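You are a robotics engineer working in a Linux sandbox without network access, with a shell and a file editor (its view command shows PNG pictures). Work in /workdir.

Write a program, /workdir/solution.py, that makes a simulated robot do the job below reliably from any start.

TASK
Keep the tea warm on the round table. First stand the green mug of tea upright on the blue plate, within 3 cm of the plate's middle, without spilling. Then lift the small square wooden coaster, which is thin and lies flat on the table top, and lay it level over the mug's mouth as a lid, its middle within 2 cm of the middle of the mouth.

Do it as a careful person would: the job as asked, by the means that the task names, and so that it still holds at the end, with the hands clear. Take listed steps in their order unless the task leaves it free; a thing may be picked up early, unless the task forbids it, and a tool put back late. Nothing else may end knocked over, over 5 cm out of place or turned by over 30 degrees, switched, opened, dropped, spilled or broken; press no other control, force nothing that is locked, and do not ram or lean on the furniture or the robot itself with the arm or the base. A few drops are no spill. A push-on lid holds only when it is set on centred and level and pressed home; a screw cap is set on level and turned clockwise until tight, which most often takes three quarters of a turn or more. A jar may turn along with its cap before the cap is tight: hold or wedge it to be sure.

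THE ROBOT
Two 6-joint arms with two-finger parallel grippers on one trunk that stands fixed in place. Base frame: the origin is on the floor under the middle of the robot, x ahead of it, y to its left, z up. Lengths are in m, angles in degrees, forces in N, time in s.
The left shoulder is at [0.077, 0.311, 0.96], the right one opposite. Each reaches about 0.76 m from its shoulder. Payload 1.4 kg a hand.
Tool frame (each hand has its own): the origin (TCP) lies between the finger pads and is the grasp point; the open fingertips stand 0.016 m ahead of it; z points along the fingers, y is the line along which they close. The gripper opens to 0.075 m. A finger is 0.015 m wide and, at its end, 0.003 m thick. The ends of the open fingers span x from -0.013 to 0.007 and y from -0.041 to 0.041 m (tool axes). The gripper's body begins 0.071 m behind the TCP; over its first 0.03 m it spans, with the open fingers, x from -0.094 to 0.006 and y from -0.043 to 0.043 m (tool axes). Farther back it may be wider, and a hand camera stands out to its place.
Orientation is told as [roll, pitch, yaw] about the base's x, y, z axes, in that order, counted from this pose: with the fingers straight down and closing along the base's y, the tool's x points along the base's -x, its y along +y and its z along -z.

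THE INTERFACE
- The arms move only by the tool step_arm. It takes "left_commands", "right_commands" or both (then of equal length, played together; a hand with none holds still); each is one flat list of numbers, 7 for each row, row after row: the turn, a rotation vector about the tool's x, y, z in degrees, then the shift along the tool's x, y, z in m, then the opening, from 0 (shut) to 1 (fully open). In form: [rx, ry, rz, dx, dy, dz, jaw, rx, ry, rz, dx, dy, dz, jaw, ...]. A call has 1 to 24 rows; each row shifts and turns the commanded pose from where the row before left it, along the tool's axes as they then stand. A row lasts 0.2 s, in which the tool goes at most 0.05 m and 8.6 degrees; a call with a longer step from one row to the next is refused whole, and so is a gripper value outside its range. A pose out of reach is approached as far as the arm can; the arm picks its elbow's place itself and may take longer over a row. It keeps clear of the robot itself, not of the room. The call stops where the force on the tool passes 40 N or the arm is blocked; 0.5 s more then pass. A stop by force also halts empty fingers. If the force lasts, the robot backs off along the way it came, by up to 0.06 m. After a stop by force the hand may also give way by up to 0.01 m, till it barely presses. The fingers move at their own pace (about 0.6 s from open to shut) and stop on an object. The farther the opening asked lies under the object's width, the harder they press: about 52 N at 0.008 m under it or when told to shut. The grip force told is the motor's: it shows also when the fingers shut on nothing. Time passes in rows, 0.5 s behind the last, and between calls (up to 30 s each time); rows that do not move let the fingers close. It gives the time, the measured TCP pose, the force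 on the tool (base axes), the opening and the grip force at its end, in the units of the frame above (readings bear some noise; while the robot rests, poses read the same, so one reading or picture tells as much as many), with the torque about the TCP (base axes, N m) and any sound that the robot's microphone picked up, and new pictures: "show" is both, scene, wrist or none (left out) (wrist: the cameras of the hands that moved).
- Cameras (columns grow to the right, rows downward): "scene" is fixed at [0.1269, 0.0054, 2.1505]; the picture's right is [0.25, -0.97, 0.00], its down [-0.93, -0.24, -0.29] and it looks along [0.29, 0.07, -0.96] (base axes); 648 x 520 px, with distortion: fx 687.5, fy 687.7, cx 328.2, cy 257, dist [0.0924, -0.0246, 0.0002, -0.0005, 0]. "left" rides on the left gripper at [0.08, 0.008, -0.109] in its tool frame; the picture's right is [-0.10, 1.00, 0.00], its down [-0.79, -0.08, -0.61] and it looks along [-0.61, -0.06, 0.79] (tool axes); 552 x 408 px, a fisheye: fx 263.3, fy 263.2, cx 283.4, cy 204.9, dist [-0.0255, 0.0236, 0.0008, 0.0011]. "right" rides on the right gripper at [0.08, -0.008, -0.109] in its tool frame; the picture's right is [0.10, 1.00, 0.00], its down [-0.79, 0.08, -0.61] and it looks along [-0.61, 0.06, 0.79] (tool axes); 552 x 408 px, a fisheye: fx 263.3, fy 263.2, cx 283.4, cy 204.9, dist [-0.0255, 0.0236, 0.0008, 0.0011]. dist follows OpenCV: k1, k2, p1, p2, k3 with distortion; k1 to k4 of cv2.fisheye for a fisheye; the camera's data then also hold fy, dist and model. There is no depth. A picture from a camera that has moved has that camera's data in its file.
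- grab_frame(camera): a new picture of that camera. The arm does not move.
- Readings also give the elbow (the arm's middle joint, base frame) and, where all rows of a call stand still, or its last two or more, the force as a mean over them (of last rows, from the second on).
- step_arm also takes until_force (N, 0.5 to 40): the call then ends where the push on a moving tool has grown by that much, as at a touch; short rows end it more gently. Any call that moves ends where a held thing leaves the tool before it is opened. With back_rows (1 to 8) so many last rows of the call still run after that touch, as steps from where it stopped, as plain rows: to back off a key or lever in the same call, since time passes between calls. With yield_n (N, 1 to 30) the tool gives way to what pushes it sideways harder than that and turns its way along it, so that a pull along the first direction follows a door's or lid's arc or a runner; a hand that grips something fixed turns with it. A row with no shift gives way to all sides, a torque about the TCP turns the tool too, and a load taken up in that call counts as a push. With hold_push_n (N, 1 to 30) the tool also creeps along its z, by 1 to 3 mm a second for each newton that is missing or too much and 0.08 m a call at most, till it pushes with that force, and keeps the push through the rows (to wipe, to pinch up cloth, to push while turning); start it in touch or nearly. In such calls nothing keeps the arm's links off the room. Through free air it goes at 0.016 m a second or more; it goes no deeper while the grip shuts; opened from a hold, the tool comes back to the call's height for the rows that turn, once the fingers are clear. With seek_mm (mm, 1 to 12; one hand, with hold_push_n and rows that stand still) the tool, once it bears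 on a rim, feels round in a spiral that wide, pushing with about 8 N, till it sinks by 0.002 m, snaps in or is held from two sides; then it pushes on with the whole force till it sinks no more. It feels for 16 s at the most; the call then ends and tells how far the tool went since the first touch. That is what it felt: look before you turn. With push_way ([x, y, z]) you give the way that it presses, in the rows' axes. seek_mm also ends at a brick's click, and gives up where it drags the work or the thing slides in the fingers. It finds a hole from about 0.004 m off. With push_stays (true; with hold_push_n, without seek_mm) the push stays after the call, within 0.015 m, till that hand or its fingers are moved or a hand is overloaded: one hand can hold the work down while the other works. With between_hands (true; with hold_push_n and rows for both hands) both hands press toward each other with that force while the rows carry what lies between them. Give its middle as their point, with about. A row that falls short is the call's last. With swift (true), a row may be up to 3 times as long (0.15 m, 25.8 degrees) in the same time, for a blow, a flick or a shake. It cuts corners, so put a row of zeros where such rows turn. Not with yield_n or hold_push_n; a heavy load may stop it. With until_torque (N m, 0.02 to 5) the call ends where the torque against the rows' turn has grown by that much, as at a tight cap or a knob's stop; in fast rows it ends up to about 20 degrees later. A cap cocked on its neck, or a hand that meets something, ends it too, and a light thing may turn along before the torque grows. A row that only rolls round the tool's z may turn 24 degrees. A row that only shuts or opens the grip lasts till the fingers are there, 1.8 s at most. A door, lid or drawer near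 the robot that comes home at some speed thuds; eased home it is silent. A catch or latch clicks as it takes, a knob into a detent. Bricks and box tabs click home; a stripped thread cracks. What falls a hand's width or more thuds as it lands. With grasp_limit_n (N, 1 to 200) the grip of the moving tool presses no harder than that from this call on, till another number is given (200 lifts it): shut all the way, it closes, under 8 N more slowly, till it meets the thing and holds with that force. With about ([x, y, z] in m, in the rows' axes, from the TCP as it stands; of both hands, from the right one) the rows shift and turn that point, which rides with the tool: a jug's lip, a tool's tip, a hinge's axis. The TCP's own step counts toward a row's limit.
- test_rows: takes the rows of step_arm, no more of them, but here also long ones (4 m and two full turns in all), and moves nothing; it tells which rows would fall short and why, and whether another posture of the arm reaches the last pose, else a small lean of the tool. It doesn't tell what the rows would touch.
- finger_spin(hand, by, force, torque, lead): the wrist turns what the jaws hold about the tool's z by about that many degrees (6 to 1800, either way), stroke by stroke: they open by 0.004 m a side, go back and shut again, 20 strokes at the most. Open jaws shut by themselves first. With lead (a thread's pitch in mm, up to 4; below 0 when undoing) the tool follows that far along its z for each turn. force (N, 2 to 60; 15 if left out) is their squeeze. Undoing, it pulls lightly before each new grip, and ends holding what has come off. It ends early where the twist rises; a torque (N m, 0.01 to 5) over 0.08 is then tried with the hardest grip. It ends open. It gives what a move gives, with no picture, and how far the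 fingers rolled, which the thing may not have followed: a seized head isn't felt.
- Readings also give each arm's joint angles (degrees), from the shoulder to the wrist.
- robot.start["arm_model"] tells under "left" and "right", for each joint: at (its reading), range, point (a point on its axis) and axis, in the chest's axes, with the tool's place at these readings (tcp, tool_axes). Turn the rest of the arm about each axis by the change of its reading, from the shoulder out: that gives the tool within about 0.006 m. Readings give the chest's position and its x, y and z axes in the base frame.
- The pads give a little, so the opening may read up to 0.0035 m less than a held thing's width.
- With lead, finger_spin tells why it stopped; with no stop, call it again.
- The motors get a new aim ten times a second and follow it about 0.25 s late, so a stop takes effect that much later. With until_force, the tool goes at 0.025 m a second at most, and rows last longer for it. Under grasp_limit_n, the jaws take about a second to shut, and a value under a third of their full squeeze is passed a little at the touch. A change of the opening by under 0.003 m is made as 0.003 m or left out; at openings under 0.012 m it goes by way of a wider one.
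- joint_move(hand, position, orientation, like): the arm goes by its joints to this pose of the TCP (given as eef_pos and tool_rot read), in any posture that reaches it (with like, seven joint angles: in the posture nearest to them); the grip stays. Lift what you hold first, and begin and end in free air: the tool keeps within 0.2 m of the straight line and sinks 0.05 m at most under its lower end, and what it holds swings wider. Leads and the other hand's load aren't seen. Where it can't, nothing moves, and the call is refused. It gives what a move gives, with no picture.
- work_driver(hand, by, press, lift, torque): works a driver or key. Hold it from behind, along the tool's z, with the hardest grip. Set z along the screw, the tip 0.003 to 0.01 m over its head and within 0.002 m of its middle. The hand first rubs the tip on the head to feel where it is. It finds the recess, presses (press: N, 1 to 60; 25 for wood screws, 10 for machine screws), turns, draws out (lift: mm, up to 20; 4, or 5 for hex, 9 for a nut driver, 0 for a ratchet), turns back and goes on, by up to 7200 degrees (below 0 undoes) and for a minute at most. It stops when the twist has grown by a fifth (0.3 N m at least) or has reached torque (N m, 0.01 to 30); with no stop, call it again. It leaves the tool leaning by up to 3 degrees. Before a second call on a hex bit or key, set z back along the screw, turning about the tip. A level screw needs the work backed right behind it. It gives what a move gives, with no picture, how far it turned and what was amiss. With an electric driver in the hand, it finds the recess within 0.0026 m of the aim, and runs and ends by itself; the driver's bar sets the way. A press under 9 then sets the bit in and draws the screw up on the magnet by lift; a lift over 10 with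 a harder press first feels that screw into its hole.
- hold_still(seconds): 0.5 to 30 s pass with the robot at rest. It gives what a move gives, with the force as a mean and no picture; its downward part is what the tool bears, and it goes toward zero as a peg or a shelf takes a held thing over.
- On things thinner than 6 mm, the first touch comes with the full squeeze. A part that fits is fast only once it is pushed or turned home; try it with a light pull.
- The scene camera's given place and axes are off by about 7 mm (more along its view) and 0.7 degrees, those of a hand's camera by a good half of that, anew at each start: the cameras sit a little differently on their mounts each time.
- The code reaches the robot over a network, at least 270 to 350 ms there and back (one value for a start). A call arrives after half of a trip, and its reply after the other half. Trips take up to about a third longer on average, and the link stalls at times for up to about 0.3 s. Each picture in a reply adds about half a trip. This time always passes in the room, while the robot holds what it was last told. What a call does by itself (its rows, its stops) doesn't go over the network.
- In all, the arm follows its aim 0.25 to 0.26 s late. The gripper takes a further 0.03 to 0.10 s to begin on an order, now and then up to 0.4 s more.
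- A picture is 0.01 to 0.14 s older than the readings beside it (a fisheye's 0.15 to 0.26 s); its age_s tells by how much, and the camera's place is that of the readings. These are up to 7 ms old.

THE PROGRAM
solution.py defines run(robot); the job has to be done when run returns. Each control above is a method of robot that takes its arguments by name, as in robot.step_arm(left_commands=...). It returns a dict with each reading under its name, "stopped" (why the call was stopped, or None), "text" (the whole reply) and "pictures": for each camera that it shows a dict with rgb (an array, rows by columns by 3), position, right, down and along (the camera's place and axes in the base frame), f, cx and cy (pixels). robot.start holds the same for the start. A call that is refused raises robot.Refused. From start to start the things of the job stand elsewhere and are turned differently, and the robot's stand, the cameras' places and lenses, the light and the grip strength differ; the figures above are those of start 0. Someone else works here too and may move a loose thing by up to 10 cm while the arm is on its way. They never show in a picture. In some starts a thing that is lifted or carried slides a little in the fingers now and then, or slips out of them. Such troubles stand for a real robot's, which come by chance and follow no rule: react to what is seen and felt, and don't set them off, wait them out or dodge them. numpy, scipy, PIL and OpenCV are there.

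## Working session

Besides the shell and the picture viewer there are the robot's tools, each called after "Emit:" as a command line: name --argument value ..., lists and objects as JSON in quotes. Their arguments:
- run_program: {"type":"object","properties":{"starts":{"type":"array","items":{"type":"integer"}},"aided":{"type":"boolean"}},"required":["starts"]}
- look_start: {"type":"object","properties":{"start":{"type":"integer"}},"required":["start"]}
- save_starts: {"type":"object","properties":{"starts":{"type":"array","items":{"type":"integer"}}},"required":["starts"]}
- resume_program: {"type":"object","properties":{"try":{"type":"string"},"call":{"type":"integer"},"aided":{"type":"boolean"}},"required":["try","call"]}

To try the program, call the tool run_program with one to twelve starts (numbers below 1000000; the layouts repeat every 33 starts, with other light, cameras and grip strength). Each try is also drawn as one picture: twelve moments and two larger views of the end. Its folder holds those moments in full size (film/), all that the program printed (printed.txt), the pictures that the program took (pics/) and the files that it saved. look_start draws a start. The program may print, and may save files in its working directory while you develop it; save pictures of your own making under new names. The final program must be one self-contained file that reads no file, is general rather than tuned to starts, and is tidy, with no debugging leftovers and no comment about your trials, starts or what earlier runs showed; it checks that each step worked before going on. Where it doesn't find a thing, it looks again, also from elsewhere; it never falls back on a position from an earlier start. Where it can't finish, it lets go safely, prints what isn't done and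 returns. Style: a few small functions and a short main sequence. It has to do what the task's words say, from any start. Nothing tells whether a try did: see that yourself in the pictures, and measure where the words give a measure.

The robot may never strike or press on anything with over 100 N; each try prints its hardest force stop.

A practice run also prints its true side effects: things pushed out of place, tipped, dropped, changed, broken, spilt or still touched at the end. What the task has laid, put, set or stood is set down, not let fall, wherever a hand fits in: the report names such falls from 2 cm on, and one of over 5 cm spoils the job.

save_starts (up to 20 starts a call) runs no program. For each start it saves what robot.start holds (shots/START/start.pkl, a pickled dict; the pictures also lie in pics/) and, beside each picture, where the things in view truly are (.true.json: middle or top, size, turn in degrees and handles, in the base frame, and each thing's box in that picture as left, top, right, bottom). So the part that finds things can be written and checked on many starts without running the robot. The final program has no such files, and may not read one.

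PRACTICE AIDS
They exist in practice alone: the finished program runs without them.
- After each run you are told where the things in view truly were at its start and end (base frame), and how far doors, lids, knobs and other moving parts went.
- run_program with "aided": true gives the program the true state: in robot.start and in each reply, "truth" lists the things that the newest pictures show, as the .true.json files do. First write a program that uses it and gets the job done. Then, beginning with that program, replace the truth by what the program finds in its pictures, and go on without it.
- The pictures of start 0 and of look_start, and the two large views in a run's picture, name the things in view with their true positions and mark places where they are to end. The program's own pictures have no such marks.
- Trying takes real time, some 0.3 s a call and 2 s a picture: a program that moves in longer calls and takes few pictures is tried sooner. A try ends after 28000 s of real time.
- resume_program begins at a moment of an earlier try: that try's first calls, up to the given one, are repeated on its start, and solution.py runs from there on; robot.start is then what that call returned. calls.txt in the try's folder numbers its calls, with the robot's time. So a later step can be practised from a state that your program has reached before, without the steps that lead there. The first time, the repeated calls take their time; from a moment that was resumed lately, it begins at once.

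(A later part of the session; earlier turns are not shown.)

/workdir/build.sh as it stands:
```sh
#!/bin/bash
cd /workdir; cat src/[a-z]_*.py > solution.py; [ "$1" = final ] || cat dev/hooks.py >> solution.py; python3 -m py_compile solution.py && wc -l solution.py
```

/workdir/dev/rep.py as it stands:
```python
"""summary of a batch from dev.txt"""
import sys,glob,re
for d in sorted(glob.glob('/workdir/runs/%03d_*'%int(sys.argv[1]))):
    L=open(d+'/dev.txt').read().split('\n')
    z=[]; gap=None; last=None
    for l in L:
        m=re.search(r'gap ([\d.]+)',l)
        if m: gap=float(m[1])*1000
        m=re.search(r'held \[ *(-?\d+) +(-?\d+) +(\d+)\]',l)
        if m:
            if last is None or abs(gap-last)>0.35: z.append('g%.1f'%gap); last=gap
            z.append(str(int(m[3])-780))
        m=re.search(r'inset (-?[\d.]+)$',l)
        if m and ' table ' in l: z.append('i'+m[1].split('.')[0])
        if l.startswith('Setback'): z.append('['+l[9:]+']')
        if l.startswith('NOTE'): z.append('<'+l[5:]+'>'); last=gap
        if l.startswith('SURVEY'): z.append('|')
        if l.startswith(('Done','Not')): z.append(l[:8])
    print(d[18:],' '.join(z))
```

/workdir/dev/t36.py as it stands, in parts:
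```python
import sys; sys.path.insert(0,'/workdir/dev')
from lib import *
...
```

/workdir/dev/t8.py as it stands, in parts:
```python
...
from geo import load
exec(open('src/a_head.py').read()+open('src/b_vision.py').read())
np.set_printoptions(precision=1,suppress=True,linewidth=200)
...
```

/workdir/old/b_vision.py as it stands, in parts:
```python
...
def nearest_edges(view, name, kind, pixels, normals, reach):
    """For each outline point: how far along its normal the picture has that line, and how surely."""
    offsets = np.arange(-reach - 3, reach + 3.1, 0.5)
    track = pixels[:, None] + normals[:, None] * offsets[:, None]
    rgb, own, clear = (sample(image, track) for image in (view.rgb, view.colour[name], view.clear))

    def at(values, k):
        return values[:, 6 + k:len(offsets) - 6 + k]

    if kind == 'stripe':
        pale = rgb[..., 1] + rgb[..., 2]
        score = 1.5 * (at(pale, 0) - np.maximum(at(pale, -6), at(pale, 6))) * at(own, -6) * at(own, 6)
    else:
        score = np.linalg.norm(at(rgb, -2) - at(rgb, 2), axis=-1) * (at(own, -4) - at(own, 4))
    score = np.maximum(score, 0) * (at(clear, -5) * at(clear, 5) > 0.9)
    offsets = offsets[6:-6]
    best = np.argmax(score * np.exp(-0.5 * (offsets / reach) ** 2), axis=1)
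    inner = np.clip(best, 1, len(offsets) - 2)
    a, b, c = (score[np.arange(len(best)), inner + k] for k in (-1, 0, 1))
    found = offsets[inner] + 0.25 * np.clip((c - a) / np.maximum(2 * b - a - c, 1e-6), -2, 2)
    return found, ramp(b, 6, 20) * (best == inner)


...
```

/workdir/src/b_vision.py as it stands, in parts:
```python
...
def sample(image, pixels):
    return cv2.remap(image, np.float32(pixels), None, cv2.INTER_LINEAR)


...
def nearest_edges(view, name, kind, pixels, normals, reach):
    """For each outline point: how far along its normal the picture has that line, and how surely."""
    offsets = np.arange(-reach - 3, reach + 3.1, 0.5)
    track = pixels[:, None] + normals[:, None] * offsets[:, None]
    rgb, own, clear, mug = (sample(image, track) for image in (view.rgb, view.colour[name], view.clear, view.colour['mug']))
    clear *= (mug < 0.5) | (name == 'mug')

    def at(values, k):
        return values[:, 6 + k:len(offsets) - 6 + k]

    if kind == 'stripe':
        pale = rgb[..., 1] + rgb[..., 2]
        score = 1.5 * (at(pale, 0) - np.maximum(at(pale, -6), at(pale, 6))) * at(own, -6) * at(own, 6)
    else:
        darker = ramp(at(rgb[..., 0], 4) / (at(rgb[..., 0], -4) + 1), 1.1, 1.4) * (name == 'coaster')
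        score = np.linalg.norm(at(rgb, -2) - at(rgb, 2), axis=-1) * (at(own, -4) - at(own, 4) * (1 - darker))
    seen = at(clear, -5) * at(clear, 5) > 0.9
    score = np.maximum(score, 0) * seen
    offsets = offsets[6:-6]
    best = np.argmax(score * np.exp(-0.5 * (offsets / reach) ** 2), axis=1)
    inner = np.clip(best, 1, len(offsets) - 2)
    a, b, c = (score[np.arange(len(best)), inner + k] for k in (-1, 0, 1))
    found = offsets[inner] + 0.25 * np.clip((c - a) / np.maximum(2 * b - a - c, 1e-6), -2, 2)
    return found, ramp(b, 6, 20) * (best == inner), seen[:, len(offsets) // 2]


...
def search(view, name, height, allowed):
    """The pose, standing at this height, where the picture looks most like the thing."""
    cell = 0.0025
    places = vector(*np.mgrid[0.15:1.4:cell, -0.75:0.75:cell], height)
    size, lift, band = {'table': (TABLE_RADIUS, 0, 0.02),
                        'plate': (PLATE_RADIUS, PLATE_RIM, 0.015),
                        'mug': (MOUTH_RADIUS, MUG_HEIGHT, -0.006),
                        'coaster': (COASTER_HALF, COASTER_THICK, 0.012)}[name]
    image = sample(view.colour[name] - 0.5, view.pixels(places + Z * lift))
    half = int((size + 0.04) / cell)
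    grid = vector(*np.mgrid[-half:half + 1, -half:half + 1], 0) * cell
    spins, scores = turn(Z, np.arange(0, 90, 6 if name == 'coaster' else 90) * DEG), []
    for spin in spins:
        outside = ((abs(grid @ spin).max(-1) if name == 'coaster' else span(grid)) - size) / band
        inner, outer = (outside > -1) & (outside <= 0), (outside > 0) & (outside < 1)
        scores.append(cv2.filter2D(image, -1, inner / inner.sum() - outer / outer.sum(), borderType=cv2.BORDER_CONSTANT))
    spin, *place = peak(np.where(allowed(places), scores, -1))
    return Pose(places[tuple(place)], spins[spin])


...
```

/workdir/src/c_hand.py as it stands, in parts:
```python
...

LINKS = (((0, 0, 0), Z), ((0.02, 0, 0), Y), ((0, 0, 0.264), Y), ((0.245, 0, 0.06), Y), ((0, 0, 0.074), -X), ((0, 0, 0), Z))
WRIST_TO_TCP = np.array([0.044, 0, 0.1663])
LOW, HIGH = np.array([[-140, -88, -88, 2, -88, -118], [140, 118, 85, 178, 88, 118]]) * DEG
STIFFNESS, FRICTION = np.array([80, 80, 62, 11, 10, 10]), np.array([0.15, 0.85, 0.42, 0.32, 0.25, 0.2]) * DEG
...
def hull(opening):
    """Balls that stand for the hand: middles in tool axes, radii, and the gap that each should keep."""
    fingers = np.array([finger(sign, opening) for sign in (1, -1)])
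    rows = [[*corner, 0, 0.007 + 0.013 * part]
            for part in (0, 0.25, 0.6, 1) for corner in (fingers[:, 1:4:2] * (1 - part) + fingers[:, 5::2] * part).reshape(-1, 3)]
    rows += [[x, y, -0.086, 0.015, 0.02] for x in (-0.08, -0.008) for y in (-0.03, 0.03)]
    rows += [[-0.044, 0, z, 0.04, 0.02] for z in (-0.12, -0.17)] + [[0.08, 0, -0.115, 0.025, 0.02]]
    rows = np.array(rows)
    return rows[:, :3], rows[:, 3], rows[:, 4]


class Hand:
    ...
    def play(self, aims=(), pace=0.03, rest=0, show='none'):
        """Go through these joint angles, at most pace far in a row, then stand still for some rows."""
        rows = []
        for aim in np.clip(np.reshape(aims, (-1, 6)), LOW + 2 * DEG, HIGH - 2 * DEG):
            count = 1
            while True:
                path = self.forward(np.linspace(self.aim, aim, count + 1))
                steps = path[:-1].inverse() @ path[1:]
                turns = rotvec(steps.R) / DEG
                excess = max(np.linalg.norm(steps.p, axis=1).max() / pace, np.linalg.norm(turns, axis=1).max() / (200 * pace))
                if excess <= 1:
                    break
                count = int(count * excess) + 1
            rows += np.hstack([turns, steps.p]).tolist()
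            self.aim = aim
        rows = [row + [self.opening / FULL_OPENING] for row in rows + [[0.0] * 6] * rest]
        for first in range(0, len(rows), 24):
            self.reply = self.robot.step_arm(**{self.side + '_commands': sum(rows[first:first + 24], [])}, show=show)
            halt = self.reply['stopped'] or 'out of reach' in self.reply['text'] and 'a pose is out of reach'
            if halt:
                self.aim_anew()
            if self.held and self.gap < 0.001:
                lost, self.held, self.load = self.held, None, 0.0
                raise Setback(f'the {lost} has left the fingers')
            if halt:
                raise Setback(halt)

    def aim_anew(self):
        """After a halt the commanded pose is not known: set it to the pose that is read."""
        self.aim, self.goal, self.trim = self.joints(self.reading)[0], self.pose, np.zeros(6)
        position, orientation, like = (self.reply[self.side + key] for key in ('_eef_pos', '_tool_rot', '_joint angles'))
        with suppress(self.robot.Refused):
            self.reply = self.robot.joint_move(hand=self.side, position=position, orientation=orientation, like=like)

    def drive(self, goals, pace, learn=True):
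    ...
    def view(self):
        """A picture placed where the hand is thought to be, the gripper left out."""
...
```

```bash
cd /workdir; python3 - <<'E'
import sys; sys.path.insert(0,'/workdir/dev'); from sub import sub
sub('src/b_vision.py',
("    rgb, own, clear, mug = (sample(image, track) for image in (view.rgb, view.colour[name], view.clear, view.colour['mug']))\n"
 "    clear *= (mug < 0.5) | (name == 'mug')\n",
 "    rgb, own, clear = (sample(image, track) for image in (view.rgb, view.colour[name], view.clear))\n"
 "    clear *= (sample(view.colour['mug'], track) < 0.5) | (name == 'mug')\n"),
("        scores.append(cv2.filter2D(image, -1, inner / inner.sum() - outer / outer.sum(), borderType=cv2.BORDER_CONSTANT))\n",
 "        contrast = inner / inner.sum() - outer / outer.sum()\n"
 "        scores.append(cv2.filter2D(image, -1, contrast, borderType=cv2.BORDER_CONSTANT))\n"))
sub('src/c_hand.py',
("LINKS = (((0, 0, 0), Z), ((0.02, 0, 0), Y), ((0, 0, 0.264), Y), ((0.245, 0, 0.06), Y), ((0, 0, 0.074), -X), ((0, 0, 0), Z))\n",
 "LINKS = (((0, 0, 0), Z), ((0.02, 0, 0), Y), ((0, 0, 0.264), Y),\n         ((0.245, 0, 0.06), Y), ((0, 0, 0.074), -X), ((0, 0, 0), Z))\n"),
("""    rows = [[*corner, 0, 0.007 + 0.013 * part]
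            for part in (0, 0.25, 0.6, 1) for corner in (fingers[:, 1:4:2] * (1 - part) + fingers[:, 5::2] * part).reshape(-1, 3)]
""","""    tips, roots = fingers[:, 1:4:2].reshape(-1, 3), fingers[:, 5::2].reshape(-1, 3)
    rows = [[*corner, 0, 0.007 + 0.013 * part] for part in (0, 0.25, 0.6, 1) for corner in tips + (roots - tips) * part]
"""),
("""                excess = max(np.linalg.norm(steps.p, axis=1).max() / pace, np.linalg.norm(turns, axis=1).max() / (200 * pace))
""","""                excess = np.linalg.norm([steps.p, turns / 200], axis=-1).max() / pace
"""),
("""        position, orientation, like = (self.reply[self.side + key] for key in ('_eef_pos', '_tool_rot', '_joint angles'))
        with suppress(self.robot.Refused):
            self.reply = self.robot.joint_move(hand=self.side, position=position, orientation=orientation, like=like)
""","""        place, turned, like = (self.reply[self.side + key] for key in ('_eef_pos', '_tool_rot', '_joint angles'))
        with suppress(self.robot.Refused):
            self.reply = self.robot.joint_move(hand=self.side, position=place, orientation=turned, like=like)
"""))
E
./build.sh; awk 'length>120{print FILENAME": "FNR": "$0}' src/*.py; python3 dev/t10.py 2>&1 | tail -8
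```

```text
1289 solution.py
25 l[-5 36]>-25 3.1/1.4 | edge [ 0.556 -0.319] m26 d0.10 r[ 0 60  0] 1.9 | r[28 16 90] 1.9 q[26. 52.] > [-28   2] 1.1 q[ 21. -67.] 1.0s
26 l[10 48]>-25 1.7/3.8 | edge [ 0.508 -0.291] m17 d0.11 r[ 5 60  0] 4.0 | r[32 16 90] 2.1 q[29. 56.] > [70  0] 1.2 q[31. 61.] 1.1s
27 l[-5 48]>-20 3.0/1.9 | edge [ 0.554 -0.271] m25 d0.11 r[ 5 58  0] 1.2 | r[36 12 90] 1.5 q[22. 57.] > [-25   0] 1.1 q[ 18. -72.] 1.1s
28 l[ 5 58]>-25 2.6/5.0 | edge [ 0.445 -0.201] m26 d0.06 r[15 60  0] 7.2 | r[68 16 90] 1.6 q[70. 72.] > [-15   0] 0.9 q[ 23. -76.] 1.1s
29 l[-10  58]>-25 2.7/3.6 r[30 50]>10 1.5/2.0 | edge [ 0.564 -0.338] m26 d0.13 r[ 0 60  0] 1.4 | r[21 16 90] 1.7 q[24. 47.] > [67  0] 1.2 q[42. 72.] 1.2s
30 l[-5 46]>-35 1.8/2.3 | edge [ 0.523 -0.304] m26 d0.11 r[ 0 60  0] 2.2 | r[46 16 90] 2.0 q[51. 67.] > [-25   2] 1.0 q[ 19. -72.] 1.2s
31 l[ 0 56]>-20 2.0/4.5 r[40 36]>35 1.6/1.4 | edge [ 0.573 -0.305] m26 d0.11 r[ 5 56  0] 1.4 | r[44  8 90] 1.8 q[25. 67.] > [-20   0] 1.2 q[ 32. -58.] 1.3s
32 l[-10  52]>-25 3.1/2.0 | edge [ 0.456 -0.269] m26 d0.12 r[ 5 60  0] 6.3 | r[59 16 90] 1.4 q[91. 74.] > [-23   2] 1.1 q[ 20. -71.] 1.2s
```

Emit:
run_program --starts '[117,130,111,101,107,109,110,112,113,114,115,125]'

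```text
start 117: the program ran to its end; ended at 247 s after 147 calls; force stops 0; side effects: none; picture: runs/028_start117/film.png
truly, at the start (base frame, m): green mug middle [0.562, 0.2, 0.826], turned -90.0 degrees; waffle plate top [0.491, -0.047, 0.786], turned 0.0 degrees; wooden coaster middle [0.562, -0.262, 0.783], turned 156.0 degrees; side plate middle [0.491, -0.047, 0.79], turned 0.0 degrees
truly, at the end (base frame, m): green mug middle [0.507, -0.082, 0.832], turned -79.0 degrees; waffle plate top [0.491, -0.047, 0.786], turned 0.0 degrees; wooden coaster middle [0.507, -0.052, 0.881], turned 70.0 degrees
Setback: the right hand doesn't see the coaster where it was
Setback: the mug has its lid on but stands off the middle of the plate
Setback: the mug has its lid on but stands off the middle of the plate
Setback: the mug has its lid on but stands off the middle of the plate
Setback: the mug has its lid on but stands off the middle of the plate
Setback: the mug has its lid on but stands off the middle of the plate
Setback: the mug has its lid on but stands off the middle of the plate
Setback: the mug has its lid on but stands off the middle of the plate
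Setback: the mug has its lid on but stands off the middle of the plate
Setback: the mug has its lid on but stands off the middle of the plate
Setback: the mug has its lid on but stands off the middle of the plate
Setback: the mug has its lid on but stands off the middle of the plate
Setback: the mug has its lid on but stands off the middle of the plate
Setback: the mug has its lid on but stands off the middle of the plate
Setback: the mug has its lid on but stands off the middle of the plate
Setback: the mug has its lid on but stands off the middle of the plate
Setback: the mug has its lid on but stands off the middle of the plate
Setback: the mug has its lid on but stands off the middle of the plate
Setback: the mug has its lid on but stands off the middle of the plate
Setback: the mug has its lid on but stands off the middle of the plate
Setback: the mug has its lid on but stands off the middle of the plate
Not done: the mug on the plate, and the lid on the mug.

start 130: the program ran to its end; ended at 213 s after 120 calls; force stops 0; side effects: none; picture: runs/028_start130/film.png
truly, at the start (base frame, m): green mug middle [0.648, 0.232, 0.826], turned -90.0 degrees; waffle plate top [0.691, -0.048, 0.786], turned 165.0 degrees; wooden coaster middle [0.663, -0.248, 0.783], turned 59.0 degrees
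truly, at the end (base frame, m): green mug middle [0.679, -0.056, 0.832], turned -142.0 degrees; wooden coaster middle [0.686, -0.038, 0.881], turned 3.0 degrees
truly, parts that move: bamboo turntable turns from 0 (shut) to 360 (open) degrees: 0 at the start, 0 to 0 on the way, 0 at the end
Setback: the right hand doesn't see the coaster where it was

start 111: the program ran to its end; ended at 158 s after 90 calls; force stops 0; side effects: none; picture: runs/028_start111/film.png
truly, at the start (base frame, m): green mug middle [0.561, 0.208, 0.826], turned -90.0 degrees; waffle plate top [0.546, -0.056, 0.786], turned -5.0 degrees; wooden coaster middle [0.593, -0.24, 0.783], turned -60.0 degrees; side plate middle [0.546, -0.056, 0.79], turned -5.0 degrees
truly, at the end (base frame, m): green mug middle [0.542, -0.078, 0.832], turned -113.0 degrees; waffle plate top [0.546, -0.056, 0.786], turned -5.0 degrees; wooden coaster middle [0.555, -0.057, 0.881], turned -134.0 degrees
truly, parts that move: bamboo turntable turns from 0 (shut) to 360 (open) degrees: 0 at the start, 0 to 0 on the way, 0 at the end

start 101: the program ran to its end; ended at 165 s after 94 calls; force stops 0; side effects: none; picture: runs/028_start101/film.png
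truly, at the start (base frame, m): green mug middle [0.625, 0.204, 0.826], turned -90.0 degrees; waffle plate top [0.577, -0.009, 0.786], turned 129.0 degrees; wooden coaster middle [0.627, -0.217, 0.783], turned 97.0 degrees; side plate middle [0.577, -0.009, 0.79], turned 129.0 degrees
truly, at the end (base frame, m): green mug middle [0.576, -0.027, 0.832], turned -106.0 degrees; waffle plate top [0.577, -0.009, 0.786], turned 129.0 degrees; wooden coaster middle [0.575, -0.005, 0.881], turned 30.0 degrees
truly, parts that move: bamboo turntable turns from 0 (shut) to 360 (open) degrees: 0 at the start, 0 to 0 on the way, 0 at the end

start 107: the program ran to its end; ended at 166 s after 90 calls; force stops 0; side effects: none; picture: runs/028_start107/film.png
truly, at the start (base frame, m): green mug middle [0.565, 0.265, 0.826], turned -90.0 degrees; waffle plate top [0.526, 0.031, 0.786], turned -7.0 degrees; wooden coaster middle [0.553, -0.209, 0.783], turned 156.0 degrees; side plate middle [0.526, 0.031, 0.79], turned -7.0 degrees
truly, at the end (base frame, m): green mug middle [0.521, 0.013, 0.832], turned -115.0 degrees; waffle plate top [0.526, 0.031, 0.786], turned -7.0 degrees; wooden coaster middle [0.521, 0.035, 0.881], turned 106.0 degrees
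truly, parts that move: bamboo turntable turns from 0 (shut) to 360 (open) degrees: 0 at the start, 0 to 0 on the way, 0 at the end
Setback: the right hand doesn't see the coaster where it was

start 109: the program ran to its end; ended at 157 s after 88 calls; force stops 0; side effects: none; picture: runs/028_start109/film.png
truly, at the start (base frame, m): green mug middle [0.621, 0.108, 0.826], turned -90.0 degrees; waffle plate top [0.574, -0.106, 0.786], turned 154.0 degrees; wooden coaster middle [0.579, -0.316, 0.783], turned 66.0 degrees; side plate middle [0.574, -0.106, 0.79], turned 154.0 degrees
truly, at the end (base frame, m): green mug middle [0.579, -0.124, 0.832], turned -98.0 degrees; waffle plate top [0.574, -0.106, 0.786], turned 154.0 degrees; wooden coaster middle [0.575, -0.101, 0.881], turned -1.0 degrees
truly, parts that move: bamboo turntable turns from 0 (shut) to 360 (open) degrees: 0 at the start, 0 to 0 on the way, 0 at the end

start 110: the program ran to its end; ended at 186 s after 100 calls; force stops 0; side effects: none; picture: runs/028_start110/film.png
truly, at the start (base frame, m): green mug middle [0.662, 0.115, 0.826], turned -90.0 degrees; waffle plate top [0.557, -0.102, 0.786], turned -144.0 degrees; wooden coaster middle [0.661, -0.316, 0.783], turned -105.0 degrees; side plate middle [0.557, -0.102, 0.79], turned -144.0 degrees
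truly, at the end (base frame, m): green mug middle [0.561, -0.122, 0.832], turned -103.0 degrees; waffle plate top [0.557, -0.102, 0.786], turned -144.0 degrees; wooden coaster middle [0.559, -0.098, 0.881], turned 175.0 degrees
truly, parts that move: bamboo turntable turns from 0 (shut) to 360 (open) degrees: 0 at the start, 0 to 0 on the way, 0 at the end

start 112: the program ran to its end; ended at 158 s after 87 calls; force stops 0; side effects: none; picture: runs/028_start112/film.png
truly, at the start (base frame, m): green mug middle [0.55, 0.253, 0.826], turned -90.0 degrees; waffle plate top [0.578, 0.038, 0.786], turned 92.0 degrees; wooden coaster middle [0.626, -0.16, 0.783], turned -26.0 degrees; side plate middle [0.578, 0.038, 0.79], turned 92.0 degrees
truly, at the end (base frame, m): green mug middle [0.575, 0.021, 0.832], turned -112.0 degrees; waffle plate top [0.578, 0.038, 0.786], turned 92.0 degrees; wooden coaster middle [0.578, 0.05, 0.881], turned -92.0 degrees
truly, parts that move: bamboo turntable turns from 0 (shut) to 360 (open) degrees: 0 at the start, 0 to 0 on the way, 0 at the end

start 113: the program ran to its end; ended at 150 s after 84 calls; force stops 0; side effects: none; picture: runs/028_start113/film.png
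truly, at the start (base frame, m): green mug middle [0.63, 0.27, 0.826], turned -90.0 degrees; waffle plate top [0.654, 0.011, 0.786], turned -60.0 degrees; wooden coaster middle [0.64, -0.244, 0.783], turned 1.0 degrees; side plate middle [0.654, 0.011, 0.79], turned -60.0 degrees
truly, at the end (base frame, m): green mug middle [0.659, -0.005, 0.832], turned -101.0 degrees; waffle plate top [0.654, 0.011, 0.786], turned -60.0 degrees; wooden coaster middle [0.655, 0.019, 0.881], turned -67.0 degrees
truly, parts that move: bamboo turntable turns from 0 (shut) to 360 (open) degrees: 0 at the start, 0 to 0 on the way, 0 at the end

start 114: the program ran to its end; ended at 164 s after 91 calls; force stops 0; side effects: none; picture: runs/028_start114/film.png
truly, at the start (base frame, m): green mug middle [0.56, 0.243, 0.826], turned -90.0 degrees; waffle plate top [0.559, -0.074, 0.786], turned -88.0 degrees; wooden coaster middle [0.611, -0.244, 0.783], turned -1.0 degrees; side plate middle [0.559, -0.074, 0.79], turned -88.0 degrees
truly, at the end (base frame, m): green mug middle [0.556, -0.093, 0.832], turned -114.0 degrees; waffle plate top [0.559, -0.074, 0.786], turned -88.0 degrees; wooden coaster middle [0.56, -0.086, 0.881], turned 51.0 degrees
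truly, parts that move: bamboo turntable turns from 0 (shut) to 360 (open) degrees: 0 at the start, 0 to 0 on the way, 0 at the end
Setback: the right hand doesn't see the coaster where it was

start 115: the program ran to its end; ended at 151 s after 85 calls; force stops 0; side effects: none; picture: runs/028_start115/film.png
truly, at the start (base frame, m): green mug middle [0.592, 0.24, 0.826], turned -90.0 degrees; waffle plate top [0.502, -0.013, 0.786], turned -4.0 degrees; wooden coaster middle [0.512, -0.256, 0.783], turned 118.0 degrees; side plate middle [0.502, -0.013, 0.79], turned -4.0 degrees
truly, at the end (base frame, m): green mug middle [0.496, -0.03, 0.832], turned -125.0 degrees; waffle plate top [0.502, -0.013, 0.786], turned -4.0 degrees; wooden coaster middle [0.504, -0.024, 0.881], turned 154.0 degrees
truly, parts that move: bamboo turntable turns from 0 (shut) to 360 (open) degrees: 0 at the start, 0 to 0 on the way, 0 at the end

start 125: the program ran to its end; ended at 149 s after 87 calls; force stops 0; side effects: none; picture: runs/028_start125/film.png
truly, at the start (base frame, m): green mug middle [0.688, 0.223, 0.826], turned -90.0 degrees; waffle plate top [0.562, 0.018, 0.786], turned -92.0 degrees; wooden coaster middle [0.604, -0.246, 0.783], turned 122.0 degrees; side plate middle [0.562, 0.018, 0.79], turned -92.0 degrees
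truly, at the end (base frame, m): green mug middle [0.559, -0.001, 0.832], turned -117.0 degrees; waffle plate top [0.562, 0.018, 0.786], turned -92.0 degrees; wooden coaster middle [0.563, 0.004, 0.881], turned 155.0 degrees
truly, parts that move: bamboo turntable turns from 0 (shut) to 360 (open) degrees: 0 at the start, 0 to 0 on the way, 0 at the end
```

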